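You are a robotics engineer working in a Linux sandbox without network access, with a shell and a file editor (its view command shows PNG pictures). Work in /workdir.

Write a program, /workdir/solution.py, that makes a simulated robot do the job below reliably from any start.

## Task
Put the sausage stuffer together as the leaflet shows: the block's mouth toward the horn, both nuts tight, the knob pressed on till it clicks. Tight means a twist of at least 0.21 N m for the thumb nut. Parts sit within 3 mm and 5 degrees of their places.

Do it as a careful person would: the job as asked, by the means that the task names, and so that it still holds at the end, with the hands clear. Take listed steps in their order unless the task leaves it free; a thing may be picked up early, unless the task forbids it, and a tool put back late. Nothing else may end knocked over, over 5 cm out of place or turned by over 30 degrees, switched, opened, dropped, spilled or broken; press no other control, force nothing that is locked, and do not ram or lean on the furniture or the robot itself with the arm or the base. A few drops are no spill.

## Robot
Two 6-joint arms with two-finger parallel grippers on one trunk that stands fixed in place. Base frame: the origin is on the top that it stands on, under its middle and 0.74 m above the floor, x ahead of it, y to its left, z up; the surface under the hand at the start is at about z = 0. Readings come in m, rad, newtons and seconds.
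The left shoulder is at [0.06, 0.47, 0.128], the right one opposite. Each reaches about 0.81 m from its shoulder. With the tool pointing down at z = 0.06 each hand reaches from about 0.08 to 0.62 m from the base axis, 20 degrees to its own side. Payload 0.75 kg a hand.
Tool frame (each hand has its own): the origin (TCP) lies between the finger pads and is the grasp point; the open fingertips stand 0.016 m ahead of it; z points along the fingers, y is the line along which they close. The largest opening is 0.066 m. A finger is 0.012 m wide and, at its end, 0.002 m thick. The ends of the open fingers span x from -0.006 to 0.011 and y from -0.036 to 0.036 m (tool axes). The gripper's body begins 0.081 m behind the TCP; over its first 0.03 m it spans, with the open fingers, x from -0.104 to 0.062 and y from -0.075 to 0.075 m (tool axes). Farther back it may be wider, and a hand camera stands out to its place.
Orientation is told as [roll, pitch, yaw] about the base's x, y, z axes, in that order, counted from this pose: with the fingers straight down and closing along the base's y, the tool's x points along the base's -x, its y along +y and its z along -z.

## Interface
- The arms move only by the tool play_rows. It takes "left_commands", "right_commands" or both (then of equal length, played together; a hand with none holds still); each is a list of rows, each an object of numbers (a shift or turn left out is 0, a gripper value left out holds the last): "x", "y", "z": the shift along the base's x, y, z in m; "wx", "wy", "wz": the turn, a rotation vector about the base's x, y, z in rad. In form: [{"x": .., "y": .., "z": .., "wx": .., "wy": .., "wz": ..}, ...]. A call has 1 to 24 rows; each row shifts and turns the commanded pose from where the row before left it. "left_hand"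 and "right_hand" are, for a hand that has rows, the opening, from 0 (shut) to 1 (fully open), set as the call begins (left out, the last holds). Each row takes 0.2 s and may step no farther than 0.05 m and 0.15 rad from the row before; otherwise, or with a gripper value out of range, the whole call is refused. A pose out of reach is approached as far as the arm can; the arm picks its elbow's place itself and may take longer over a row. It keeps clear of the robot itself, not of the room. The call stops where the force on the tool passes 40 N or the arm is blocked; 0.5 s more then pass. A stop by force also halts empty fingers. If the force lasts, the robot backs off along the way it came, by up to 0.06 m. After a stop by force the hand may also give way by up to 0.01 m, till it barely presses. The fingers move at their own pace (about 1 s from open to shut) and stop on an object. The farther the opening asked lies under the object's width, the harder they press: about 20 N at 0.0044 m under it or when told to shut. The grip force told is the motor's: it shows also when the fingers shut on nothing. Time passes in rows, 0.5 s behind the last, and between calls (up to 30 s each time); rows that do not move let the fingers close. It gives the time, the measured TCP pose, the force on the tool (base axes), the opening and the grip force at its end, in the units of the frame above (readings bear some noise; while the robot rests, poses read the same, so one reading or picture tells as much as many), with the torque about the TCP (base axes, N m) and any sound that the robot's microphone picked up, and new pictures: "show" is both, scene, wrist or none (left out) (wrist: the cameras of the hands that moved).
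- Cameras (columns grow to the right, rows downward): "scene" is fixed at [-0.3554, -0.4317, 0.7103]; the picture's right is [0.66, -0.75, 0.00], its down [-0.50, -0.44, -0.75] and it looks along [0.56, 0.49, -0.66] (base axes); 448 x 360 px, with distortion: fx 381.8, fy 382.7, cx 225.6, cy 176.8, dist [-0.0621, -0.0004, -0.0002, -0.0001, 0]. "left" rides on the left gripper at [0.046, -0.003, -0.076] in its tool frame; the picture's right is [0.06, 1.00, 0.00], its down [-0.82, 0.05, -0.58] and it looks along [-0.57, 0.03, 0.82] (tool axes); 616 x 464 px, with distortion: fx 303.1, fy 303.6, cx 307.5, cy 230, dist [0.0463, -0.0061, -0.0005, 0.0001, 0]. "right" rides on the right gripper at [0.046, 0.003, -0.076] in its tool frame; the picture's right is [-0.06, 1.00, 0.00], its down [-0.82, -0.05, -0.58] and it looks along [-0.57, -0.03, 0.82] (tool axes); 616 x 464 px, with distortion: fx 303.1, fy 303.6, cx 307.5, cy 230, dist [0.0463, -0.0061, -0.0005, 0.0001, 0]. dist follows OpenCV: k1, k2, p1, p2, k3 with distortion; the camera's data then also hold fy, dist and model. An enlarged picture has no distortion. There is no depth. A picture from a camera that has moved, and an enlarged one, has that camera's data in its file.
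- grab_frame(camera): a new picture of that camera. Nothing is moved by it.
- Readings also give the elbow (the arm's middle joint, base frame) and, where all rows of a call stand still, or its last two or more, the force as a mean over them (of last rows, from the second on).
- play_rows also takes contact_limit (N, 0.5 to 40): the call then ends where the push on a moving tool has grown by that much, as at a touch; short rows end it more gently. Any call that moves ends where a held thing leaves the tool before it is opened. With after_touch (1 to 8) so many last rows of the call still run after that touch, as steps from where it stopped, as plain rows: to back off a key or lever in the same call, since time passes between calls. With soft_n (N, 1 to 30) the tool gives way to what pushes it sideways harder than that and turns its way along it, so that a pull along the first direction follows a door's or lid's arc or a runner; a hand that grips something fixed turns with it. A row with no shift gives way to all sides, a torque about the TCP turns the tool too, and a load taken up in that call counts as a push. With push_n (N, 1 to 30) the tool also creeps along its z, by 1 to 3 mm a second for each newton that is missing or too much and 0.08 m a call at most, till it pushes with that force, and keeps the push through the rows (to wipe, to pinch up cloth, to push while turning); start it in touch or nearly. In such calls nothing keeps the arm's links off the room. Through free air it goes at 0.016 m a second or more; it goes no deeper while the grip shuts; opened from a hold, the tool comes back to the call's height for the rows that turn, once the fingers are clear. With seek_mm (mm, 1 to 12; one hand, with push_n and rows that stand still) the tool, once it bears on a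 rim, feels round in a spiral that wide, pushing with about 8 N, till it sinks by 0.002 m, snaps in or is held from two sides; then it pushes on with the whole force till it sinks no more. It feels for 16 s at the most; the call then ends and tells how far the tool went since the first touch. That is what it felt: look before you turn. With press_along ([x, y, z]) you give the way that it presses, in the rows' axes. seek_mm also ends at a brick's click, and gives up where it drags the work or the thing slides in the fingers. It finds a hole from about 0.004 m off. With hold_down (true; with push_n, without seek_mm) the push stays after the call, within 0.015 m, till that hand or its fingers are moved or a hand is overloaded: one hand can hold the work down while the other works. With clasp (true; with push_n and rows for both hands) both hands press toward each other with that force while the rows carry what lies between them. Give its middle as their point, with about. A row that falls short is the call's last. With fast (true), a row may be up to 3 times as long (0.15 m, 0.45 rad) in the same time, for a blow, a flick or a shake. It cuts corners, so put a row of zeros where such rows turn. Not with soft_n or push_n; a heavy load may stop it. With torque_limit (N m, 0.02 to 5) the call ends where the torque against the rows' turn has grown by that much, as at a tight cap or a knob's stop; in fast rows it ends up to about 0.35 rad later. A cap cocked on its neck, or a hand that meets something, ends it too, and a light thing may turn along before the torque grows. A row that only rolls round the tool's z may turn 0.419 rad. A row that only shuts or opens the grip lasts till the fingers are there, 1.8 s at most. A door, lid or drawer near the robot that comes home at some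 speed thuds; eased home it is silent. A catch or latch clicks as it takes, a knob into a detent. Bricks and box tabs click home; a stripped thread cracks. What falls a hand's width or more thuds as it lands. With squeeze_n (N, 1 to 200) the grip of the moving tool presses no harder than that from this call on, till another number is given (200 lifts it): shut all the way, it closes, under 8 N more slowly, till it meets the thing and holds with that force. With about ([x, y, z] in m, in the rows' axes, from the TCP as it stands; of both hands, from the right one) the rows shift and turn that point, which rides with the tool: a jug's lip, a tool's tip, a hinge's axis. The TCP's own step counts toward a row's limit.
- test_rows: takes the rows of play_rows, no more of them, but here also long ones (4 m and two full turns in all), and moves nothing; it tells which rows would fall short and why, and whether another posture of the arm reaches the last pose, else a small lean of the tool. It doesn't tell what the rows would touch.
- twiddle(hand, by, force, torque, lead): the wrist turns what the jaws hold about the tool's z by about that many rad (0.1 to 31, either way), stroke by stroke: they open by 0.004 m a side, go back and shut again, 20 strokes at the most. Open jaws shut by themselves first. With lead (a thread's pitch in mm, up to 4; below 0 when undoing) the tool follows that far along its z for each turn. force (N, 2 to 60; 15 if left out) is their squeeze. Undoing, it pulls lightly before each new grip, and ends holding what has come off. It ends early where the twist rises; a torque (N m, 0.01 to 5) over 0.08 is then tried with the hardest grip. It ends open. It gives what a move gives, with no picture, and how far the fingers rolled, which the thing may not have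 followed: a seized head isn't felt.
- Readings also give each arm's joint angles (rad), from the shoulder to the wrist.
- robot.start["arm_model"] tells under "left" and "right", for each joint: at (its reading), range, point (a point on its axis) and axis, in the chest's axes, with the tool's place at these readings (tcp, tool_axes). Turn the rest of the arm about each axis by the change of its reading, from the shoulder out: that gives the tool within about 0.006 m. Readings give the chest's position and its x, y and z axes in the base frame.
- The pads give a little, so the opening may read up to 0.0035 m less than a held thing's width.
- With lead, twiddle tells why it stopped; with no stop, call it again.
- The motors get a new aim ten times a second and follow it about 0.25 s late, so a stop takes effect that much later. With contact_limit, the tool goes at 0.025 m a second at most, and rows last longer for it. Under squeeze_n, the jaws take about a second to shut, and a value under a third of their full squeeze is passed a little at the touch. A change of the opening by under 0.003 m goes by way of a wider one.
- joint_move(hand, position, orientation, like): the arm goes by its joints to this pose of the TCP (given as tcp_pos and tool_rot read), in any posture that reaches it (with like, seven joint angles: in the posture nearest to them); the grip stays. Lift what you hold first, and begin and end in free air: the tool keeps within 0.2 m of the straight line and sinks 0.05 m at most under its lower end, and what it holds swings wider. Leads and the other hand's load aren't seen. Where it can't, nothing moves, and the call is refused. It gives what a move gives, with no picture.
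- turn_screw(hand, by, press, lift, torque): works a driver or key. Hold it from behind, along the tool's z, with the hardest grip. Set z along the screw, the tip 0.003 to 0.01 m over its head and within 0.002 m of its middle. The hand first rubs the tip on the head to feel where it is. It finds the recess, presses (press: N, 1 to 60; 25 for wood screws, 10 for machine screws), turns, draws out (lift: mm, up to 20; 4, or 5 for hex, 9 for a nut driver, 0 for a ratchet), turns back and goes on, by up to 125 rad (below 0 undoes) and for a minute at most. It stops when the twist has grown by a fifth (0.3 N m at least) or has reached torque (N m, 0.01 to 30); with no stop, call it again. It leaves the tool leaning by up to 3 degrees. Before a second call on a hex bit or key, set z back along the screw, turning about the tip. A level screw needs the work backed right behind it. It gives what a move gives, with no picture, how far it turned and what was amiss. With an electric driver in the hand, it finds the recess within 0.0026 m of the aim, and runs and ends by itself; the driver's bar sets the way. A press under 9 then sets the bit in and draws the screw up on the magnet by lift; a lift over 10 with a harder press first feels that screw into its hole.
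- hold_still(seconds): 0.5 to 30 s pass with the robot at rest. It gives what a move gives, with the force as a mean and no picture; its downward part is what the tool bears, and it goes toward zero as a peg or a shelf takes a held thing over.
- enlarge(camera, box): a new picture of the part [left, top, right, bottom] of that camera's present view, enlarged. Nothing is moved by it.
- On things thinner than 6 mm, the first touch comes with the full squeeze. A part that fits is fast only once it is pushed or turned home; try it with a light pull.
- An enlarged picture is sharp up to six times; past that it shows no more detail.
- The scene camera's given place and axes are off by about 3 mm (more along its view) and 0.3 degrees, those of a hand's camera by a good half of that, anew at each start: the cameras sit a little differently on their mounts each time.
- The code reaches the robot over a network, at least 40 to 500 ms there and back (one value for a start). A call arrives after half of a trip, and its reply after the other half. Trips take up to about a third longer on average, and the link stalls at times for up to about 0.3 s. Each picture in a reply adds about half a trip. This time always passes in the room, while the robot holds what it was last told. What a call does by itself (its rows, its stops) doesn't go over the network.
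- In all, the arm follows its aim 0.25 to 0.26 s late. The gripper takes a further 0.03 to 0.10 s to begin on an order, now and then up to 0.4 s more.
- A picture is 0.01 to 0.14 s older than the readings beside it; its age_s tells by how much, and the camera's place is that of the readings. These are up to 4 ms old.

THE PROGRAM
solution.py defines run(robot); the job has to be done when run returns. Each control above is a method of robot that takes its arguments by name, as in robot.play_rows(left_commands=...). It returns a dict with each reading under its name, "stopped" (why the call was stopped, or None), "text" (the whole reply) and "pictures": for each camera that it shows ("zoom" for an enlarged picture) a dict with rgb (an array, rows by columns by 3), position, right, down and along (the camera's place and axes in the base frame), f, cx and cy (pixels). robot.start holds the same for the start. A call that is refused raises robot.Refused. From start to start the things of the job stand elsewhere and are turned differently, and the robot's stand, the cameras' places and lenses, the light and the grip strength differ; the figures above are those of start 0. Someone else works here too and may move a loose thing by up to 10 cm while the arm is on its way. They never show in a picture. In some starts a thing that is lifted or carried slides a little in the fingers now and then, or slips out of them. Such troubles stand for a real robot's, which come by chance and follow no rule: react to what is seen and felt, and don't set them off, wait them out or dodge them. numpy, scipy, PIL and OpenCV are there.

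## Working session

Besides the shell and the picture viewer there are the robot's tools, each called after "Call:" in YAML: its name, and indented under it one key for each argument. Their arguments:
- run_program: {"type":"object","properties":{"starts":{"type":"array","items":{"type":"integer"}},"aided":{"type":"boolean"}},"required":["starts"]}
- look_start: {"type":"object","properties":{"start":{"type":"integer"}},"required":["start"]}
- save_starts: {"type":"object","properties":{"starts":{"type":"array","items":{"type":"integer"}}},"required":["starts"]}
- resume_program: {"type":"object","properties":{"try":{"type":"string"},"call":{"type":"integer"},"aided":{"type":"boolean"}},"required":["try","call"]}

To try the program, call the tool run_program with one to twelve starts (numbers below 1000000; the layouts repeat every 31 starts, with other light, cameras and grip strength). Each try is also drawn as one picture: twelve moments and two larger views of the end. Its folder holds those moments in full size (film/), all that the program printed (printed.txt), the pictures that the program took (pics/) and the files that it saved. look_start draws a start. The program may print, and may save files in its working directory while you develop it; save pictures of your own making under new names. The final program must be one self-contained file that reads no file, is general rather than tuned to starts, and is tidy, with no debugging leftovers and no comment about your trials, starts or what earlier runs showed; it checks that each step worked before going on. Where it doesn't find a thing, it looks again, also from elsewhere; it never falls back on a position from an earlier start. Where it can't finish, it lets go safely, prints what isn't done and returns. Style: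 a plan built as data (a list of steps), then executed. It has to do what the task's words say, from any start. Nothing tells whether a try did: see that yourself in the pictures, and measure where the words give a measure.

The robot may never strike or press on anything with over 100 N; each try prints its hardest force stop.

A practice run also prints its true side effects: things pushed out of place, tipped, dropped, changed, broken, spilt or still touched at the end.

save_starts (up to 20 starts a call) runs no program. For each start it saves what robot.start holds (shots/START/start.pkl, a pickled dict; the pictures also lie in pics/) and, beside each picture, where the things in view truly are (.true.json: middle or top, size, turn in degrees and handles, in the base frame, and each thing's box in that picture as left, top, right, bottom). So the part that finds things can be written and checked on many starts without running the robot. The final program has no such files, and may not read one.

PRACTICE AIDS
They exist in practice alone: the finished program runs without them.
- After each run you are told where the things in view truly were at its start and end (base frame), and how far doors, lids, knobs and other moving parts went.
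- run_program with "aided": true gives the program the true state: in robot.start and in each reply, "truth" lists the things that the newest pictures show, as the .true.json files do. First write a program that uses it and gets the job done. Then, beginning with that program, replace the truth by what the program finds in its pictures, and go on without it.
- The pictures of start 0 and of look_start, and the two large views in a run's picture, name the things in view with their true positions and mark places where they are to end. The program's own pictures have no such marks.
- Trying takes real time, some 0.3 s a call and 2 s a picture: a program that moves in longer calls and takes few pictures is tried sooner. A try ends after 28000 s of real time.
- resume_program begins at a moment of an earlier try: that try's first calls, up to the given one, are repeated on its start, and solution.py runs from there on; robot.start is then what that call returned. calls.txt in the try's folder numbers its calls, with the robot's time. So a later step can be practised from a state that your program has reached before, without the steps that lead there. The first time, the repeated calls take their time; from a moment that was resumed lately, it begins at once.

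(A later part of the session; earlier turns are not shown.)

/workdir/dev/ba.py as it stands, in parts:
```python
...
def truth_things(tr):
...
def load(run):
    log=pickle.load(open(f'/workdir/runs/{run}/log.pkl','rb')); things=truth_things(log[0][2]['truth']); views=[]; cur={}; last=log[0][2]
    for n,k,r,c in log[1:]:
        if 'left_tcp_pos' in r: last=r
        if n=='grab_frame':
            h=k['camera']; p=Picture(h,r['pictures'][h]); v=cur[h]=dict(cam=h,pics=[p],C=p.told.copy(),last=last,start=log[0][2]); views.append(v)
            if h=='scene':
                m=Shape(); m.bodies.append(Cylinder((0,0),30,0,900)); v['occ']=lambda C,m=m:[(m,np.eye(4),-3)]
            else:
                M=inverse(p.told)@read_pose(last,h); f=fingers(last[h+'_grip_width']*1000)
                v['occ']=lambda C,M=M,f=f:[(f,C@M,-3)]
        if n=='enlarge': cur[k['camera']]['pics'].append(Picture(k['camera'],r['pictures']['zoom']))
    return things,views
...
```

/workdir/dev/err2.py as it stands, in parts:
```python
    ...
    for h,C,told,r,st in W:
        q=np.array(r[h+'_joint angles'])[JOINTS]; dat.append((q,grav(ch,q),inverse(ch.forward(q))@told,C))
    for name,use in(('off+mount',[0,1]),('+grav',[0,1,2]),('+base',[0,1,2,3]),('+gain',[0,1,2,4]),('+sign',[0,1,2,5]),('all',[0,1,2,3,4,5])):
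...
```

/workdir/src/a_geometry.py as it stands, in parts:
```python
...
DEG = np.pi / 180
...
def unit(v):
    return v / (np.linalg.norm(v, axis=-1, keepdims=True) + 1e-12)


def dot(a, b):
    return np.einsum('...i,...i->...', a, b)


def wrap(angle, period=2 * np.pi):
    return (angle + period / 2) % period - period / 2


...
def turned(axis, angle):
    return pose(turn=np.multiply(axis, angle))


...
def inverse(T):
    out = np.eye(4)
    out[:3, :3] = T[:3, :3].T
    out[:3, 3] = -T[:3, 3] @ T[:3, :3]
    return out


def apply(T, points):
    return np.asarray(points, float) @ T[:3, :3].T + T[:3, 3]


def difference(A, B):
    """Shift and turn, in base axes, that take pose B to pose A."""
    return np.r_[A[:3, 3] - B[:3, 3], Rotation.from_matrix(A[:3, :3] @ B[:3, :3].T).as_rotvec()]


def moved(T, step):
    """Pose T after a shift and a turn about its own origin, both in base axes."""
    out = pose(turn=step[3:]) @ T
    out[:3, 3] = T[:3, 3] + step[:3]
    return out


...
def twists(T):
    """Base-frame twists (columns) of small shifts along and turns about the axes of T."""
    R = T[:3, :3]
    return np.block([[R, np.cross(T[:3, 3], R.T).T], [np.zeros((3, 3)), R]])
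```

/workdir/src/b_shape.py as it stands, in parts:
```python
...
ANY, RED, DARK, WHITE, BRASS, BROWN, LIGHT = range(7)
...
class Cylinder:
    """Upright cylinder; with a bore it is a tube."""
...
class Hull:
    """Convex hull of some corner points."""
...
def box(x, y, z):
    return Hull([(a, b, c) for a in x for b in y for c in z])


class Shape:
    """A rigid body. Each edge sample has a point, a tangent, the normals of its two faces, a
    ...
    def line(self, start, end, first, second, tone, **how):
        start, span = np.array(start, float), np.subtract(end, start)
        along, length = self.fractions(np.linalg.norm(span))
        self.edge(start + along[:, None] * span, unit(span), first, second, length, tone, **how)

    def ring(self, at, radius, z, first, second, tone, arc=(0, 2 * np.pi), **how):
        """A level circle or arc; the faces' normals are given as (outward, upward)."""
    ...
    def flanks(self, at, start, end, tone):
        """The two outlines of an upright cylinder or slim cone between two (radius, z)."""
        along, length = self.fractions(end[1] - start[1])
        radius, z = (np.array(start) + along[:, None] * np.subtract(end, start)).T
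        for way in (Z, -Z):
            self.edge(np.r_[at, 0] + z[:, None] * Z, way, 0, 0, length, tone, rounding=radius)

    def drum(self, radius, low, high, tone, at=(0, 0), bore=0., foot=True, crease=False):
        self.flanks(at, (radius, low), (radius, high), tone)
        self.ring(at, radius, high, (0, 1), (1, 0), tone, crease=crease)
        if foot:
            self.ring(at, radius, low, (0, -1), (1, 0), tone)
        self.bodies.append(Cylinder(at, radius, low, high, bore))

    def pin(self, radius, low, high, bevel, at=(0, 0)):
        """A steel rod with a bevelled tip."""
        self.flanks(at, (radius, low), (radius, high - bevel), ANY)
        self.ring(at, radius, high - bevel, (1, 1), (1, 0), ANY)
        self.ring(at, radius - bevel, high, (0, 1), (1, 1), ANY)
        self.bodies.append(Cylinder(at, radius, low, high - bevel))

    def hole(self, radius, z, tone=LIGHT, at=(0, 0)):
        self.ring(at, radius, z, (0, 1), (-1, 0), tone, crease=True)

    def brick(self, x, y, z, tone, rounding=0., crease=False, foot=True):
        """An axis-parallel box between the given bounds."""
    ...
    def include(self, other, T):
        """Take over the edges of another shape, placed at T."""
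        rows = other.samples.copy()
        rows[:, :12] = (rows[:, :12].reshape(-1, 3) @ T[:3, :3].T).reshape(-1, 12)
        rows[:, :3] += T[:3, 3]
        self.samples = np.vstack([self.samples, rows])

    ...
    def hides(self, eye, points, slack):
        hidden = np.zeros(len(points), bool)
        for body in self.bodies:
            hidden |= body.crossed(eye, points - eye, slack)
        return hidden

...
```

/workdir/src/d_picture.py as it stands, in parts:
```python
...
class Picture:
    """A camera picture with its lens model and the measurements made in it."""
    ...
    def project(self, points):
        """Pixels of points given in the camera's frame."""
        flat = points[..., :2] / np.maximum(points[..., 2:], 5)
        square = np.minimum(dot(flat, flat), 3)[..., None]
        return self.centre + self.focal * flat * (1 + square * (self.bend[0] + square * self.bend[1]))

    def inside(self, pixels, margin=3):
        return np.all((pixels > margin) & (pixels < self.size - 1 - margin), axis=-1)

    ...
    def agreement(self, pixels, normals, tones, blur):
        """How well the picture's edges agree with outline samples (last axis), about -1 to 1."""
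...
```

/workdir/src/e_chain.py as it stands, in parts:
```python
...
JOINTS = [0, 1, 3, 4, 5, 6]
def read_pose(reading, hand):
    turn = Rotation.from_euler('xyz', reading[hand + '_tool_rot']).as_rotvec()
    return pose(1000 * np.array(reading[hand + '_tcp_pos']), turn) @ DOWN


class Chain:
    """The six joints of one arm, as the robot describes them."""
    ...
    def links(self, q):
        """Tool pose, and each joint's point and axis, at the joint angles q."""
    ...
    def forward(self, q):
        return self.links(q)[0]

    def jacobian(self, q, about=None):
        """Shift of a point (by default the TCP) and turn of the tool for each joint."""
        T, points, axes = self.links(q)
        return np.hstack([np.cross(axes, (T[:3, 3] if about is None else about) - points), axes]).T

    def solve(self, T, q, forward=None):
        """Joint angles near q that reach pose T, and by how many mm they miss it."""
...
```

View /workdir/pics/m.png

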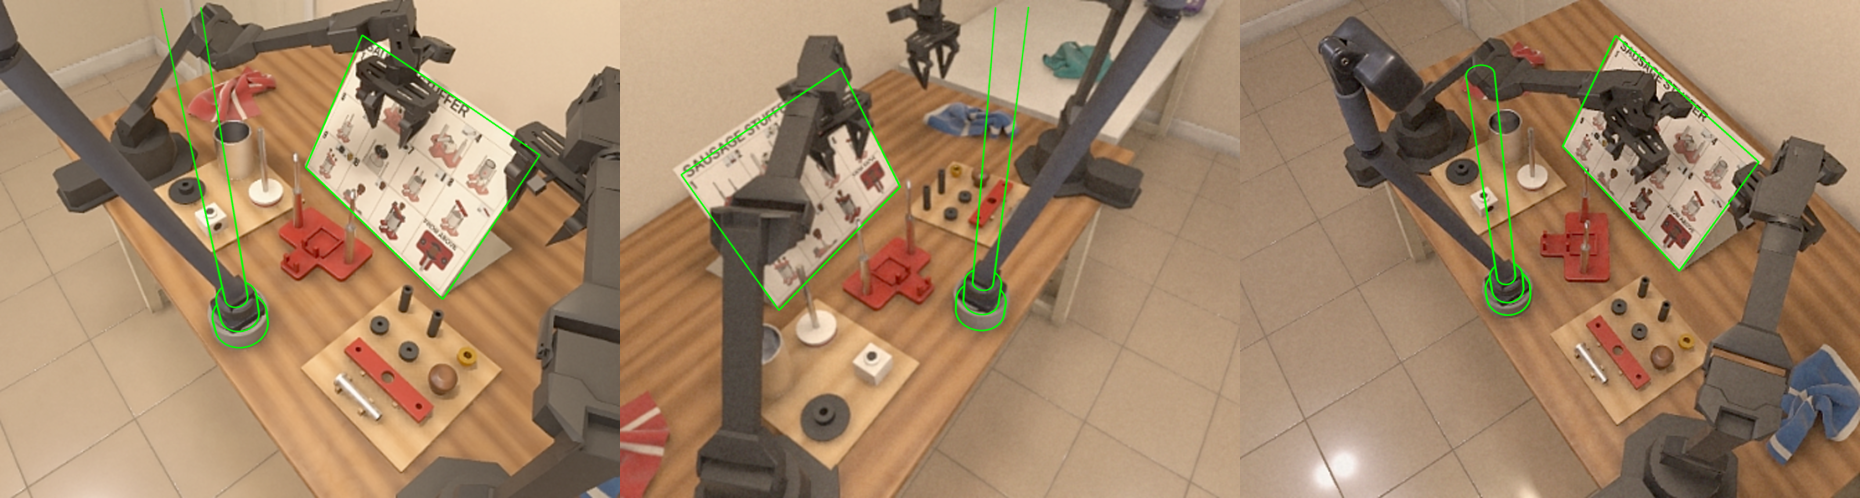

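```bash
cd /workdir; python3 - <<'E'
import pickle,numpy as np,cv2
for s,pts in((6,[(25,75),(222,268)]),(5,[(1150-620,35),(990-620,262)]),(15,[(1372-1240,145),(1495-1240,272)])):
    c=pickle.load(open(f'shots/{s}/start.pkl','rb'))['pictures']['scene']
    for u,v in pts:
        n=cv2.undistortPoints(np.array([[[u*448/620,v*448/620]]]),np.array([[c['f'],0,c['cx']],[0,c['fy'],c['cy']],[0,0,1]]),c['dist'])[0,0]
        r=c['along']+n[0]*c['right']+n[1]*c['down']; print(np.round(1000*(c['position']-r*c['position'][1]/r[1])))
E
cat > src/c_parts.py <<'E'
from b_shape import *
# ---------------------------------------------------------------------------------------------
# The kit and the robot. The base's frame lies under its pocket, x along the posts, horn to -y
# ---------------------------------------------------------------------------------------------

POST = 64.
POST_TOP = 199.
AXIS = (0, 0)


def base_shape():
    shape = Shape(2 * np.pi)
    fillet = 3.5
    corners = [(73, 43, 12, 0, 1), (-73, 43, 12, 1, 2), (-73, -28, 12, 2, 3), (-32, -46, -6, 1, 0),
               (-16, -82, 10, 2, 3), (16, -82, 10, 3, 4), (32, -46, -6, 2, 1), (73, -28, 12, 3, 4)]
    for z, up in ((16 - fillet, 1), (fillet + .6, -1)):
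        for (x, y, radius, begin, end), following in zip(corners, corners[1:] + corners[:1]):
            arc = np.array([begin, end]) * np.pi / 2
            shape.ring((x, y), abs(radius - fillet), z, (0, up), (np.sign(radius), 0), RED, arc,
                       rounding=fillet)
            out = np.sign(radius) * np.array([np.cos(arc[1]), np.sin(arc[1]), 0])
            shape.line([x, y, z] + (radius - fillet) * out,
                       [*following[:2], z] + (following[2] - fillet) * out, up * Z, out, RED,
                       rounding=fillet)
    shape.bodies += [box((-81, 81), (-36, 51), (0, 15)), box((-23, 23), (-89, 0), (0, 15))]
    for side in (-1, 1):
        at = (side * POST, 0)
        shape.flanks(at, (9, 35), (9, 109), ANY)
        shape.ring(at, 9, 109, (0, 1), (1, 0), ANY, crease=True)
        shape.bodies.append(Cylinder(at, 9, 16, 109))
        shape.pin(4, 109, 197.8, 1.3, at)
        for front, back, half in ((-37, -29, 18), (-86, -78, 16.5)):
            x = side * half
            shape.line((x, front, 16), (x, front, 43), -Y, side * X, ANY)
            shape.line((x, back, 16), (x, back, 43), Y, side * X, ANY)
            shape.line((x, front, 43), (x, back, 43), Z, side * X, ANY, crease=True)
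            shape.bodies.append(box((x, x - 7 * side), (front, back), (16, 43)))
    return shape


def block_shape():
    shape = Shape(2 * np.pi)
    shape.brick((-23, 23), (-23, 23), (0, 33.7), WHITE, rounding=2)
    shape.bodies = [box((-22.2, 22.2), (-22.2, 22.2), (1, 33)), Cylinder(AXIS, 12, 33, 41)]
    shape.hole(8.9, 41.8)
    mouth = Shape()
    mouth.ring(AXIS, 9.4, 0, (0, 1), (-.01, 1), LIGHT, crease=True)
    shape.include(mouth, pose((0, -23, 18), X * np.pi / 2))
    return shape


def horn_shape():
    """The frame lies in the middle of the flange's face; the tube points to -y."""
    upright = Shape()
    upright.drum(13.4, 0, 4.1, ANY, crease=True)
    profile = [(9.5, 4.1), (9.5, 20), (8, 45), (8, 85)]
    for start, end in zip(profile, profile[1:]):
        upright.flanks(AXIS, start, end, ANY)
    upright.ring(AXIS, 8, 85, (0, 1), (1, 0), ANY, crease=True)
    shape = Shape(2 * np.pi)
    shape.include(upright, turned(X, np.pi / 2))
    for piece in ([(13.4, 0), (13.4, 4.1)], profile[:3], profile[2:]):
        shape.bodies.append(Hull([(radius * np.cos(angle), -y, radius * np.sin(angle))
                                  for radius, y in piece for angle in np.arange(12) * 30 * DEG]))
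    return shape


def barrel_shape():
    shape = Shape()
    shape.drum(38.15, .5, 99.4, ANY, bore=35.8, crease=True)
    shape.hole(36.1, 99.4, ANY)
    shape.hole(14.95, 3.5, ANY)
    shape.bodies.append(Cylinder(AXIS, 37, .5, 3.5, bore=15))
    return shape


def plunger_shape():
    shape = Shape()
    shape.drum(34.25, 0, 19.8, WHITE, foot=False)
    for z, way in ((7.4, .01), (12.3, -.01)):
        shape.ring(AXIS, 34.25, z, (1, 0), (1, way), ANY, crease=True)
    shape.pin(6, 19.8, 175, 1.8)
    return shape


def lid_shape():
    shape = Shape()
    shape.drum(38.3, 5.8, 9.5, DARK, bore=6.5)
    shape.drum(15.6, 9.5, 25.4, ANY, bore=6.5, foot=False, crease=True)
    shape.hole(6.85, 25.4)
    return shape


def sleeve_shape():
    shape = Shape()
    shape.drum(8.85, .3, 60.5, DARK)
    shape.hole(4.55, 60.5)
    return shape


def bar_shape():
    shape = Shape(np.pi)
    shape.brick((-79.8, 79.8), (-16.8, 16.8), (.3, 11.9), RED)
    for x, radius in ((-POST, 4.9), (0, 10.65), (POST, 4.9)):
        shape.hole(radius, 11.9, ANY, (x, 0))
    return shape


def bush_shape():
    shape = Shape()
    shape.drum(14.9, 11, 21.9, ANY, crease=True)
    shape.drum(9.9, 0, 11, ANY, foot=False)
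    shape.hole(6.6, 21.9, ANY)
    return shape


def nut_shape():
    shape = Shape()
    shape.drum(15.7, 5, 17.7, DARK)
    shape.bodies.append(Cylinder(AXIS, 8, 0, 5))
    shape.hole(4.5, 17.7)
    return shape


def knob_shape():
    shape = Shape()
    shape.flanks(AXIS, (16, 1), (16, 17), BROWN)
    shape.flanks(AXIS, (21.85, 22.5), (21.85, 32), BROWN)
    shape.ring(AXIS, 16, .5, (0, -1), (1, 0), BROWN)
    shape.ring(AXIS, 21.85, 22.5, (.7, -1), (1, 0), BROWN)
    shape.ring(AXIS, 17.85, 32, (.5, 1), (1, 0), BROWN, rounding=4)
    shape.bodies += [Cylinder(AXIS, 16, .5, 38), Cylinder(AXIS, 21.6, 22.5, 32)]
    return shape


def leaflet_shape():
    sheet, slope = Shape(), turned(X, -30 * DEG)
    sheet.brick((-210, 210), (0, 2), (0, 305), WHITE)
    shape = Shape(2 * np.pi)
    shape.include(sheet, slope)
    shape.bodies.append(Hull(apply(slope, sheet.bodies[0].corners)))
    return shape


def trunk_shape():
    shape = Shape()
    shape.bodies = [Cylinder(AXIS, 46, 0, 45), Cylinder(AXIS, 38, 45, 85),
                    Hull([(x + 24 * np.cos(angle), 24 * np.sin(angle), z)
                          for x, z in ((3, 60), (-170, 620)) for angle in np.arange(8) * 45 * DEG])]
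    shape.bodies += [Cylinder((60, y), radius, 0, top)
                     for y in (-470, 470) for radius, top in ((105, 12), (70, 150))]
    return shape


def finger_shape(side):
    """One finger in tool axes, with the inner face of its tip at y = 0."""
    shape, flip = Shape(), np.array([1, side, 1])
    shape.line(flip * (-2, .17, 14), flip * (-23.13, 5.95, -45), -side * Y, -X, DARK)
    shape.line(flip * (-1, -.13, 16), flip * (6, -.13, 16), -side * Y, Z, DARK)
    shape.line(flip * (8.73, 4.3, 14), flip * (16.36, 18.19, -22), unit(X + .25 * Z), side * Y, DARK)
    sections = (((-2, 8), (0, 3), 16), ((-14, 17), (3.7, 18), -22), ((-23, 24), (5.5, 24), -46),
                ((-23, 24), (5.5, 25), -70))
    shape.bodies = [Hull([flip * (x, y, z) for xs, ys, z in sections for x in xs for y in ys]),
                    Hull([flip * (21 + 9.5 * np.cos(angle), y, 9.5 * np.sin(angle) - 40)
                          for y in (5, 24) for angle in np.arange(8) * 45 * DEG])]
    return shape


def palm_shape():
    """Rail, motor, wrist, bracket and camera of a gripper, in tool axes."""
    shape = Shape()
    shape.bodies = [box((-17, 21), (-75, 75), (-98, -68)), box((-31, 35), (-30, 30), (-100, -90)),
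                    box((-28, 28), (-22, 22), (-150, -98)), box((-30, 30), (-30, 30), (-225, -150)),
                    box((-104, -58), (-24, 24), (-148, -100)), box((-60, -28), (-15, 15), (-142, -118)),
                    box((20, 62), (-10, 10), (-93, -72))]
    return shape


SHAPES = dict(base=base_shape(), block=block_shape(), horn=horn_shape(), barrel=barrel_shape(),
              plunger=plunger_shape(), lid=lid_shape(), sleeve=sleeve_shape(), bar=bar_shape(),
              bush=bush_shape(), nut=nut_shape(), knob=knob_shape(), leaflet=leaflet_shape())
TRUNK, PALM = trunk_shape(), palm_shape()
FINGERS = {side: finger_shape(side) for side in (-1, 1)}
LIMB = Shape()
LIMB.bodies.append(Cylinder(AXIS, 32, -10, 310))
E
cat > src/f_world.py <<'E'
from c_parts import *
from d_picture import *
from e_chain import *
# ---------------------------------------------------------------------------------------------
# What is known: one Kalman filter over the cameras, the arms' errors and the things' poses
# ---------------------------------------------------------------------------------------------

HANDS = ('left', 'right')


def spread(flat, up, tilt, yaw):
    """Standard deviations of a pose, from mm and degrees."""
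    return np.array([flat, flat, up, tilt * DEG, tilt * DEG, yaw * DEG])


def small_pose(values):
    return pose(values[:3], values[3:])


class Thing:
    def __init__(self, name):
        self.name, self.kind = name, name.split()[0]
        self.shape = SHAPES[self.kind]
        self.parent, self.anchor = None, np.eye(4)


class Outline:
    """The visible edge samples of some bodies in one picture, as parallel arrays."""

    def __init__(self, **columns):
        self.__dict__ = columns

    def __getitem__(self, which):
        return Outline(**{key: column[which] for key, column in vars(self).items()})

    def thinned(self, count):
        """At most count samples, evenly spread over the outline's length in the picture."""
        total = np.cumsum(self.weight)
        return self[np.unique(np.searchsorted(total, (np.arange(count) + .5) / count * total[-1]))]


class World:
    ARM_ERRORS = dict(offset=[.05, .03, .03, .07, .05, .06], gain=[.005] * 6,
                      sag=[0, .002, .004, .002, .004, 0], foot=spread(5, 4, .5, .5),
                      mount=spread(1.5, 1.8, .17, .17), play=[.0004, .0004, .0005, .001, .001, .0015])

    def __init__(self, start):
        self.x, self.P, self.slots, self.things = np.zeros(0), np.zeros((0, 0)), {}, {}
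        self.reset('scene', np.array([4, 4, 8, .006, .006, .006]))
        self.chains = {hand: Chain(start, hand) for hand in HANDS}
        self.scene = Picture('scene', start['pictures']['scene']).told
        self.mounts, self.q, self.width, self.seen_at = {}, {}, {}, {}
        for hand in HANDS:
            self.mounts[hand] = (inverse(read_pose(start, hand))
                                 @ Picture(hand, start['pictures'][hand]).told)
            for key, sigma in self.ARM_ERRORS.items():
                self.reset((hand, key), np.array(sigma))
        self.note(start)

    # The state

    def reset(self, key, sigma):
        if key not in self.slots:
            self.slots[key] = slice(len(self.x), len(self.x) + 6)
            self.x, self.P = np.pad(self.x, (0, 6)), np.pad(self.P, (0, 6))
        self.fade(key, 0, sigma)

    def fade(self, key, kept, sigma):
        slot = self.slots[key]
        self.x[slot] *= kept
        self.P[slot] *= kept
        self.P[:, slot] *= kept
        self.P[slot, slot] += np.diag(np.square(sigma))

    def value(self, *key):
        return self.x[self.slots[key if len(key) > 1 else key[0]]]

    def put(self, name, T, sigma, parent=None):
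        """Say where a thing is, how surely, and what it moves with: a hand, a thing or nothing."""
        thing = self.things.setdefault(name, Thing(name))
        thing.parent, thing.anchor = parent, inverse(self.pose(parent)) @ T
        self.reset(name, np.zeros(6))
        self.loosen(name, sigma)

    def loosen(self, name, sigma):
        self.fade(name, 1, sigma * [1, 1, 1, 1, 1, self.things[name].shape.symmetry > 0])

    def note(self, reading):
        for hand in HANDS:
            angles = np.array(reading[hand + '_joint angles'])[JOINTS]
            self.q[hand] = self.chains[hand].solve(read_pose(reading, hand), angles)[0]
            self.width[hand] = 1000 * reading[hand + '_grip_width']

    # True poses, and how they vary with the state

    def load(self, hand, q):
        """Rough torque of the arm's weight on each joint, in N m."""
        T, points, axes = self.chains[hand].links(q)
        masses = ((1, .8, (points[1] + 2 * points[2]) / 3), (2, .75, .4 * points[2] + .6 * points[4]),
                  (5, .8, apply(T, (-10, 0, -105))))
        return sum(.00981 * mass * (np.arange(6) <= link) * np.cross(at - points, axes)[:, 2]
                   for link, mass, at in masses)

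    def true_angles(self, hand, q):
        return (q + self.value(hand, 'offset') + self.value(hand, 'play')
                + self.value(hand, 'gain') * q + self.value(hand, 'sag') * self.load(hand, q))

    def tool(self, hand, q):
        return (small_pose(self.value(hand, 'foot'))
                @ self.chains[hand].forward(self.true_angles(hand, q)))

    def angles_for(self, hand, T, near):
        """The readings of the joints that truly bring the tool to T, and the miss in mm."""
        target = inverse(small_pose(self.value(hand, 'foot'))) @ T
        true, miss = self.chains[hand].solve(target, self.true_angles(hand, near))
        q = true - self.value(hand, 'offset')
        return q + true - self.true_angles(hand, q), miss

    def pose(self, name):
        if name is None:
            return np.eye(4)
        if name in HANDS:
            return self.tool(name, self.q[name])
        thing = self.things[name]
        return self.pose(thing.parent) @ thing.anchor @ small_pose(self.value(name))

    def sway(self, name):
        """The base-frame twist of a hand or thing for a change of each state."""
        J = np.zeros((6, len(self.x)))
        if name in HANDS:
            q = self.q[name]
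            joints = self.chains[name].jacobian(self.true_angles(name, q), np.zeros(3))
            for key, factor in (('offset', 1), ('play', 1), ('gain', q), ('sag', self.load(name, q))):
                J[:, self.slots[name, key]] = joints * factor
            J[:, self.slots[name, 'foot']] = np.eye(6)
        elif name is not None:
            J = self.sway(self.things[name].parent)
            J[:, self.slots[name]] = twists(self.pose(name))
        return J

    def mount(self, hand):
        return self.mounts[hand] @ small_pose(self.value(hand, 'mount'))

    def camera(self, camera):
        if camera in HANDS:
            return self.pose(camera) @ self.mount(camera)
        return self.scene @ small_pose(self.value('scene'))

    def camera_sway(self, camera):
        J = self.sway(camera if camera in HANDS else None)
        J[:, self.slots[(camera, 'mount') if camera in HANDS else 'scene']] = twists(self.camera(camera))
        return J

    # What a camera should see

    def fingers(self, hand):
        T = self.pose(hand)
        return [(hand, FINGERS[side], T @ pose(side * self.width[hand] / 2 * Y)) for side in (-1, 1)]

    def limbs(self, hand):
        _, points, _ = self.chains[hand].links(self.true_angles(hand, self.q[hand]))
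        out = [(hand, PALM, self.pose(hand))]
        for start, end in ((points[1], points[2]), (points[2], points[4])):
            way = unit(end - start)
            out.append((hand, LIMB, pose(start, unit(np.cross(Z, way)) * np.arccos(way[2]))))
        return out

    def bodies(self, names=None):
        return [(name, self.things[name].shape, self.pose(name))
                for name in (self.things if names is None else names)]

    def screens(self, camera):
        """The parts of the robot that may hide things from a camera."""
        out = [(None, TRUNK, np.eye(4))]
        for hand in HANDS:
            out += self.fingers(hand) + (self.limbs(hand) if hand != camera else [])
        return out

    def outline(self, picture, bodies, screens):
        C = self.camera(picture.camera)
        eye, pieces = C[:3, 3], []
        for name, shape, T in bodies:
            index, points, outward, tone = shape.outline(apply(inverse(T), eye))
            pieces.append((np.full(len(index), name, object), apply(T, points), outward @ T[:3, :3].T,
                           shape.samples[index, 3:6] @ T[:3, :3].T, shape.samples[index, 13], tone))
        owner, point, outward, tangent, length, tone = map(np.concatenate, zip(*pieces))
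        local = apply(inverse(C), point)
        pixel = picture.project(local)
        along, out = (10 * (picture.project(local + .1 * way @ C[:3, :3]) - pixel)
                      for way in (tangent, outward))
        normal = unit(along[:, ::-1] * [1, -1])
        normal *= np.sign(dot(normal, out))[:, None]
        seen = Outline(owner=owner, point=point, local=local, pixel=pixel, normal=normal, tone=tone,
                       weight=np.minimum(1, np.linalg.norm(along, axis=1) * length / 4))
        seen = seen[picture.inside(pixel, 5) & (local[:, 2] > 20)]
        for name, shape, T in screens:
            own = seen.owner == name
            slack = np.where(own, .25, -.6) if name in self.things else np.where(own, 4, -2)
            seen = seen[~shape.hides(apply(inverse(T), eye), apply(inverse(T), seen.point), slack)]
        return seen

    def slopes(self, picture, seen):
        """How far each sample moves along its normal in the picture for a change of each state."""
        pull = np.stack([100 * dot(picture.project(seen.local + .01 * axis) - seen.pixel, seen.normal)
                         for axis in np.eye(3)], axis=1) @ self.camera(picture.camera)[:3, :3].T
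        lever = np.hstack([pull, np.cross(seen.point, pull)])
        H = -lever @ self.camera_sway(picture.camera)
        for name in set(seen.owner):
            H[seen.owner == name] += lever[seen.owner == name] @ self.sway(name)
        return H

    # Learning from a picture

    def admit(self, picture):
        """Take a hand's joint angles from its picture; its play renews as it travels."""
        hand = picture.camera
        if hand in HANDS:
            q = self.chains[hand].solve(picture.told @ inverse(self.mounts[hand]), self.q[hand])[0]
            kept = .9 * np.exp(-np.linalg.norm(q - self.seen_at.get(hand, q)) / .5)
            self.fade((hand, 'play'), kept, np.sqrt(1 - kept ** 2) * np.array(self.ARM_ERRORS['play']))
            self.q[hand] = self.seen_at[hand] = q

    def correct(self, prior, H, residual, weight):
        """One Gauss-Newton step from the prior state; gives the covariance that goes with it."""
        information = H.T @ (H * weight[:, None])
        after = np.linalg.solve(np.eye(len(prior)) + self.P @ information, self.P)
        self.x = prior + after @ (H.T @ (weight * (residual + H @ (self.x - prior))))
        return (after + after.T) / 2

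    def align(self, picture, names, reach=None):
        """Fit the state to the edges of the named things. Gives the covariance after the fit and,
        for each thing, the share of its outline that lies on edges and that outline's size."""
        prior, after = self.x.copy(), self.P
        hand = picture.camera
        empty = hand in HANDS and self.width[hand] > 25 and not self.held(hand)
        for shrink in (1, .8, .6, .4, .25, .15, .1, 0):
            bodies = self.bodies(names) + (self.fingers(hand) if empty else [])
            seen = self.outline(picture, bodies, self.screens(hand) + self.bodies())
            if len(seen.owner) == 0:
                return after, {}
            H = self.slopes(picture, seen)
            noise = np.hypot(.6, .2 * picture.focal[0] / seen.local[:, 2])
            doubt = np.minimum(3 * np.sqrt(np.abs(dot(H @ self.P, H))), reach or 24)
            span = np.maximum(shrink * doubt, 3 * noise)
            offsets, strengths = picture.edges(seen.pixel, seen.normal, seen.tone, span)
            best = np.argmax(strengths * np.exp(-1.4 * (offsets / span[:, None]) ** 2), axis=1)
            offset, strength = (a[np.arange(len(best)), best] for a in (offsets, strengths))
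            trust = seen.weight * strength / (1 + (offset / (.4 * span)) ** 2) ** 2
            after = self.correct(prior, H, offset, trust / (.6 * span) ** 2)
        hit = seen.weight * np.minimum(1, 2 * strength) * np.exp(-.5 * (offset / (1.3 * noise)) ** 4)
        sizes = {name: seen.weight[seen.owner == name].sum() for name in set(seen.owner) & set(names)}
        return after, {name: (hit[seen.owner == name].sum() / size, size) for name, size in sizes.items()}

    def observe(self, picture, reach=None):
        """Learn from a picture, leaving out the things that it does not show where they are expected."""
        prior = self.x.copy()
        names = [name for name in self.things if name != 'leaflet']
        after, fits = self.align(picture, names, reach)
        good = [name for name in names if name in fits and fits[name][0] > .4]
        if len(good) < len(fits):
            self.x = prior
            if not good:
                return fits
            after, again = self.align(picture, good, reach)
            fits.update(again)
        self.P = after
        return fits

    def held(self, hand):
        return next((name for name, thing in self.things.items() if thing.parent == hand), None)

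    def orient(self, picture, names):
        """Find a hand camera's pose from known things when it may be many degrees off."""
        rng = np.random.default_rng(0)
        C = self.camera(picture.camera)
        J = np.linalg.solve(twists(pose(C[:3, 3])), self.camera_sway(picture.camera))
        root = np.linalg.cholesky(J @ self.P @ J.T + np.diag(spread(3, 3, .1, .5) ** 2))
        best = np.zeros((1, 6))
        for blur, scale, count, keep in ((12, 1.1, 12000, 60), (7, .25, 6000, 30), (4, .1, 4000, 10),
                                         (2, .04, 2000, 5), (1.5, .015, 1500, 1)):
            seen = self.outline(picture, self.bodies(names), self.bodies(names))
            if len(seen.owner) == 0:
                return 0.
            seen = seen.thinned(200)
            draws = best[rng.integers(len(best), size=count)] + scale * rng.normal(size=(count, 6))
            draws[:len(best)] = best
            steps = draws @ root.T
            axes = Rotation.from_rotvec(steps[:, 3:]).as_matrix() @ C[:3, :3]
            pixels = picture.project((seen.point - (C[:3, 3] + steps[:, None, :3])) @ axes)
            score = picture.agreement(pixels, seen.normal, seen.tone, blur).mean(1)
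            score -= .003 * dot(draws, draws)
            best = draws[np.argsort(-score)[:keep]]
        target, prior = moved(C, root @ best[0]), self.x.copy()
        for _ in range(4):
            C = self.camera(picture.camera)
            J = np.linalg.solve(twists(pose(C[:3, 3])), self.camera_sway(picture.camera))
            self.correct(prior, J, difference(target, C), spread(.1, .1, .02, .02) ** -2)
        return score.max()
E
cat > src/g_search.py <<'E'
from f_world import *
# ---------------------------------------------------------------------------------------------
# Finding things whose place is unknown
# ---------------------------------------------------------------------------------------------


def circle(radius, z, count=8):
    return [(radius * np.cos(a), radius * np.sin(a), z) for a in np.arange(count) * 2 * np.pi / count]


# For each kind: the height of its frame as laid out, its paint, and points on top that show it.
LOOKS = dict(
    base=(0, 'red', [(x, y, 16) for x in (-75, -40, 40, 75) for y in (-28, 42)] + [(0, -55, 16), (0, -70, 16)]),
    block=(10, 'white', [(x, y, 34) for x in (-18, 0, 18) for y in (-18, 18)]),
    horn=(27, 'steel', [(x, y, 7) for x in (-3, 3) for y in (-12, -32, -52, -75)]),
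    barrel=(10, 'steel', circle(22, 99)),
    plunger=(10, 'white', circle(26, 20)),
    lid=(10, 'black', circle(30, 10) + circle(11, 25, 4)),
    sleeve=(10, 'black', circle(6.5, 60, 4) + [(0, 0, z) for z in (10, 25, 40)]),
    bar=(18, 'red', [(x, y, 12) for x in (-72, -45, -20, 20, 45, 72) for y in (-10, 10)]),
    bush=(10, 'brass', circle(11, 22)),
    nut=(10, 'black', circle(11, 18)),
    knob=(10, 'brown', circle(15, 37) + [(0, 0, 41)]),
    leaflet=(0, 'white', [(x, .5 * s, .866 * s) for x in (-203, 203) for s in (20, 150, 280)]
             + [(x, 3, 5) for x in (-100, 0, 100)]))


def paint_map(picture, paint):
    """How much each pixel looks like a paint, 0 to 1, judged against the wood of the table."""
    log = np.log(cv2.GaussianBlur(picture.rgb, (0, 0), 1.2) + 4)
    bright, red, yellow = log[..., 0], log[..., 0] - log[..., 1], log[..., 1] - log[..., 2]
    lit = bright > np.median(bright) - .2
    wood = lit & (yellow > np.percentile(yellow[lit], 60))
    bright, red, yellow = (a - np.median(a[wood]) for a in (bright, red, yellow))
    margins = dict(red=[(red - .7 * yellow - .2) / .1],
                   white=[(-red - yellow - .2) / .1, (bright + .35) / .1],
                   steel=[(-red - yellow - .15) / .1],
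                   black=[(-bright - .3) / .15, (-red - yellow - .05) / .1],
                   brass=[(yellow - .1) / .1],
                   brown=[(-bright - .05) / .1, (red + .12) / .06, (.5 - red + yellow) / .1])[paint]
    return np.clip(.5 + .5 * np.min(margins, axis=0), 0, 1)


def free_view(world, picture):
    """Which pixels the robot itself does not hide."""
    C, step = world.camera(picture.camera), 4
    col, row = np.meshgrid(*(np.arange(step / 2, size, step) for size in picture.size))
    flat = (np.c_[col.ravel(), row.ravel()] - picture.centre) / picture.focal
    flat /= 1 + picture.bend[0] * dot(flat, flat)[:, None]
    far = apply(C, 1500 * np.c_[flat, np.ones(len(flat))])
    hidden = np.zeros(len(far), bool)
    for _, shape, T in world.screens(picture.camera):
        hidden |= shape.hides(apply(inverse(T), C[:3, 3]), apply(inverse(T), far), -1.5)
    return cv2.resize(hidden.reshape(col.shape).astype(np.uint8), tuple(picture.size)) == 0


def candidates(world, picture, kind, centre, extent, rest=None, count=6):
    """The best-matching poses of a kind of thing resting within extent of centre, with scores."""
    shape, (height, paint, spots) = SHAPES[kind], LOOKS[kind]
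    turning = shape.symmetry if rest is None else 2 * np.pi
    rest = pose(height * Z) if rest is None else rest
    C = world.camera(picture.camera)
    to_camera, free, painted = inverse(C), free_view(world, picture), paint_map(picture, paint)
    middle = apply(rest, shape.samples[:, :3]).mean(0) * [1, 1, 0]
    rest = pose(-middle) @ rest
    radius = np.linalg.norm(apply(rest, shape.samples[:, :3])[:, :2], axis=1).max()
    pixel_size = np.linalg.norm(C[:3, 3] - [*centre[:2], 40]) / picture.focal[0]

    def at(place):
        return pose((place[0], place[1], 0), place[2] * Z) @ rest

    def lookup(image, pixels):
        col, row = np.moveaxis(np.clip(pixels + .5, 0, picture.size - 1).astype(int), -1, 0)
        return image[row, col] * picture.inside(pixels)

    def colour(T, shifts):
        pixels = picture.project(apply(to_camera, apply(T, spots) + shifts[:, None]))
        shown = lookup(free, pixels)
        return (lookup(painted, pixels) * shown).sum(1) / np.maximum(shown.sum(1), .7 * len(spots))

    def scores(place, shifts, blur, samples):
        T = at(place)
        body = [(kind, shape, T)]
        seen = world.outline(picture, body, body, clip=False).thinned(samples)
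        pixels = picture.project(apply(to_camera, seen.point + shifts[:, None]))
        shown = lookup(free, pixels)
        edges = (picture.agreement(pixels, seen.normal, seen.tone, blur) * shown).sum(1)
        edges /= np.maximum(shown.sum(1), .7 * shown.shape[1])
        return edges * (.4 + .6 * colour(T, shifts))

    def grid(step, half):
        x, y = np.meshgrid(*[np.arange(-half, half + 1) * step] * 2)
        return np.c_[x.ravel(), y.ravel(), np.zeros(x.size)]

    blur = float(np.clip(round(radius / pixel_size / 12), 2, 8))
    step = 1.3 * blur * pixel_size
    turn_step = 1.5 * step / radius
    tile, found = grid(step, 10), []
    for yaw in np.arange(0, turning or 1e-9, turn_step):
        for corner in grid(21 * step, int(extent / (21 * step) + .5)):
            place = np.r_[centre[:2], yaw] + corner
            shifts = tile[colour(at(place), tile) > .45]
            if len(shifts):
                score = scores(place, shifts, blur, 60)
                found += [(score[i], place + shifts[i]) for i in np.argsort(-score)[:12]]
    found.sort(key=lambda item: -item[0])
    picked = []
    for _, place in found:
        if len(picked) < count and all(np.linalg.norm((place - other)[:2]) > 3 * step or
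                                       abs(wrap(place[2] - other[2], turning or 1)) > .6 for other in picked):
            picked.append(place)
    results = []
    for place in picked:
        for fine, sharp in ((.5, blur), (.25, max(1., blur / 2)), (.12, max(1., blur / 4))):
            shifts = grid(fine * step, 3)
            turns = np.arange(-2, 3) * fine * turn_step if turning else [0]
            score = np.array([scores(place + turn * Z, shifts, sharp, 150) for turn in turns])
            i, j = np.unravel_index(score.argmax(), score.shape)
            place = place + turns[i] * Z + shifts[j]
        results.append((float(score.max()), at(place)))
    return sorted(results, key=lambda item: -item[0])
E
python3 - <<'E'
s=open('/workdir/src/f_world.py').read()
s=s.replace("def outline(self, picture, bodies, screens):","def outline(self, picture, bodies, screens, clip=True):")
s=s.replace("        seen = seen[picture.inside(pixel, 5) & (local[:, 2] > 20)]\n","        if clip:\n            seen = seen[picture.inside(pixel, 5) & (local[:, 2] > 20)]\n")
s=s.replace("np.where(own, .25, -.6) if name in self.things else np.where(own, 4, -2)","np.where(own, 4, -2) if name in (None, *HANDS) else np.where(own, .25, -.6)")
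open('/workdir/src/f_world.py','w').write(s)
E
cat > dev/t1.py <<'E'
import sys; sys.path[:0]=['/workdir/src','/workdir/dev']
from g_search import *
from ba import truth_things
import pickle,json,time
np.set_printoptions(linewidth=200,suppress=True,precision=1)
for s in range(20):
    d=pickle.load(open(f'/workdir/shots/{s}/start.pkl','rb')); w=World(d); pic=Picture('scene',d['pictures']['scene'])
    tr=json.load(open(f'/workdir/shots/{s}/pics/000_scene.true.json'))['things']; T=dict(truth_things(tr))
    o=[o for o in tr if 'leaflet' in o['name']][0]; T['leaflet']=pose(np.r_[o['centre'][:2],0]*1000,Z*o['yaw']*DEG)@pose((0,-96.5,0))
    for k,c,e in(('base',(200,0),200),('leaflet',(330,0),200)):
        t=time.time(); r=candidates(w,pic,k,np.array(c),e)
        print(s,k,[round(a,2) for a,_ in r[:3]],difference(r[0][1],T[k])[[0,1,5]]*[1,1,57.3] if r else None,round(time.time()-t,1),end=' | ')
    print()
E
export OMP_NUM_THREADS=1 OPENBLAS_NUM_THREADS=1; python3 dev/t1.py
```

```text
[-150.    0.  543.]
[-12.   0. 167.]
[-154.    0.  553.]
[-10.   0. 137.]
[-157.    0.  569.]
[-21.   0. 116.]Traceback (most recent call last):
  File "/workdir/dev/t1.py", line 11, in <module>
    t=time.time(); r=candidates(w,pic,k,np.array(c),e)
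                     ~~~~~~~~~~^^^^^^^^^^^^^^^^^^^^^^^
  File "/workdir/src/g_search.py", line 104, in candidates
    score = scores(place, shifts, blur, 60)
  File "/workdir/src/g_search.py", line 84, in scores
    seen = world.outline(picture, body, body, clip=False).thinned(samples)
           ~~~~~~~~~~~~~^^^^^^^^^^^^^^^^^^^^^^^^^^^^^^^^^
  File "/workdir/src/f_world.py", line 200, in outline
    seen = seen[~shape.hides(apply(inverse(T), eye), apply(inverse(T), seen.point), slack)]
                 ~~~~~~~~~~~^^^^^^^^^^^^^^^^^^^^^^^^^^^^^^^^^^^^^^^^^^^^^^^^^^^^^^^^^^^^^^
  File "/workdir/src/b_shape.py", line 166, in hides
    hidden |= body.crossed(eye, points - eye, slack)
              ~~~~~~~~~~~~^^^^^^^^^^^^^^^^^^^^^^^^^^
  File "/workdir/src/b_shape.py", line 52, in crossed
    cut = -(self.normals @ eye + self.offsets + slack) / slope
            ~~~~~~~~~~~~~~~~~~~~~~~~~~~~~~~~~~^~~~~~~
ValueError: operands could not be broadcast together with shapes (6,) (1140,) 
```

```bash
cd /workdir; ls -la . src dev; wc -l src/*.py
```

```text
.:
total 36
drwxr-xr-x  8 agent agent 4096 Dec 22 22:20 .
drwxr-xr-x 22 root  root  4096 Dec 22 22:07 ..
drwxr-xr-x  2 agent agent 4096 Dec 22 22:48 dev
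drwxr-xr-x  2 agent agent 4096 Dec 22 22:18 pics
drwxr-xr-x  9 agent agent 4096 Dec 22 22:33 runs
drwxr-xr-x 22 agent agent 4096 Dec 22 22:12 shots
-rw-r--r--  1 agent agent 2912 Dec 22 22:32 solution.py
drwxr-xr-x  2 agent agent 4096 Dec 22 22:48 src
drwxr-xr-x  3 agent agent 4096 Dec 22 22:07 start0

dev:
total 576
drwxr-xr-x 2 agent agent   4096 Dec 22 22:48 .
drwxr-xr-x 8 agent agent   4096 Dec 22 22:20 ..
-rw-r--r-- 1 agent agent  11153 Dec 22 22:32 ba.pkl
-rw-r--r-- 1 agent agent   7930 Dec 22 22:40 ba.py
-rw-r--r-- 1 agent agent    502 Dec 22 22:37 ba2.py
-rw-r--r-- 1 agent agent    784 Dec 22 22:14 e1.py
-rw-r--r-- 1 agent agent   2829 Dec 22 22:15 e2.py
-rw-r--r-- 1 agent agent   1357 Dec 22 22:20 e3.py
-rw-r--r-- 1 agent agent    903 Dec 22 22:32 e4.py
-rw-r--r-- 1 agent agent    479 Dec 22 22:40 err.py
-rw-r--r-- 1 agent agent   1805 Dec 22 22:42 err2.py
-rw-r--r-- 1 agent agent   2009 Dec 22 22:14 explib.py
-rw-r--r-- 1 agent agent    648 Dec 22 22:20 fing.py
-rw-r--r-- 1 agent agent   1434 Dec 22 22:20 fing2.py
-rw-r--r-- 1 agent agent   2815 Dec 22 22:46 fing3.py
-rw-r--r-- 1 agent agent   1277 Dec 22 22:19 m0.py
-rw-r--r-- 1 agent agent    799 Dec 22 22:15 mont.py
-rw-r--r-- 1 agent agent   4554 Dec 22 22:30 parts_fit.py
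-rw-r--r-- 1 agent agent 243330 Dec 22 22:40 reg_006_start6.pkl
-rw-r--r-- 1 agent agent 241709 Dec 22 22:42 reg_006_start9.pkl
-rw-r--r-- 1 agent agent    723 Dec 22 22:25 servo.py
-rw-r--r-- 1 agent agent    850 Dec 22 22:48 t1.py

src:
total 68
drwxr-xr-x 2 agent agent  4096 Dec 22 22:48 .
drwxr-xr-x 8 agent agent  4096 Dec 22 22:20 ..
-rw-r--r-- 1 agent agent  1893 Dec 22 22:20 a_geometry.py
-rw-r--r-- 1 agent agent  8467 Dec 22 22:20 b_shape.py
-rw-r--r-- 1 agent agent  7509 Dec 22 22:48 c_parts.py
-rw-r--r-- 1 agent agent  4558 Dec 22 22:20 d_picture.py
-rw-r--r-- 1 agent agent  2480 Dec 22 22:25 e_chain.py
-rw-r--r-- 1 agent agent 14481 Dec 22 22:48 f_world.py
-rw-r--r-- 1 agent agent  6417 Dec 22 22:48 g_search.py
   76 src/a_geometry.py
  170 src/b_shape.py
  185 src/c_parts.py
   83 src/d_picture.py
   56 src/e_chain.py
  299 src/f_world.py
  121 src/g_search.py
  990 total
```

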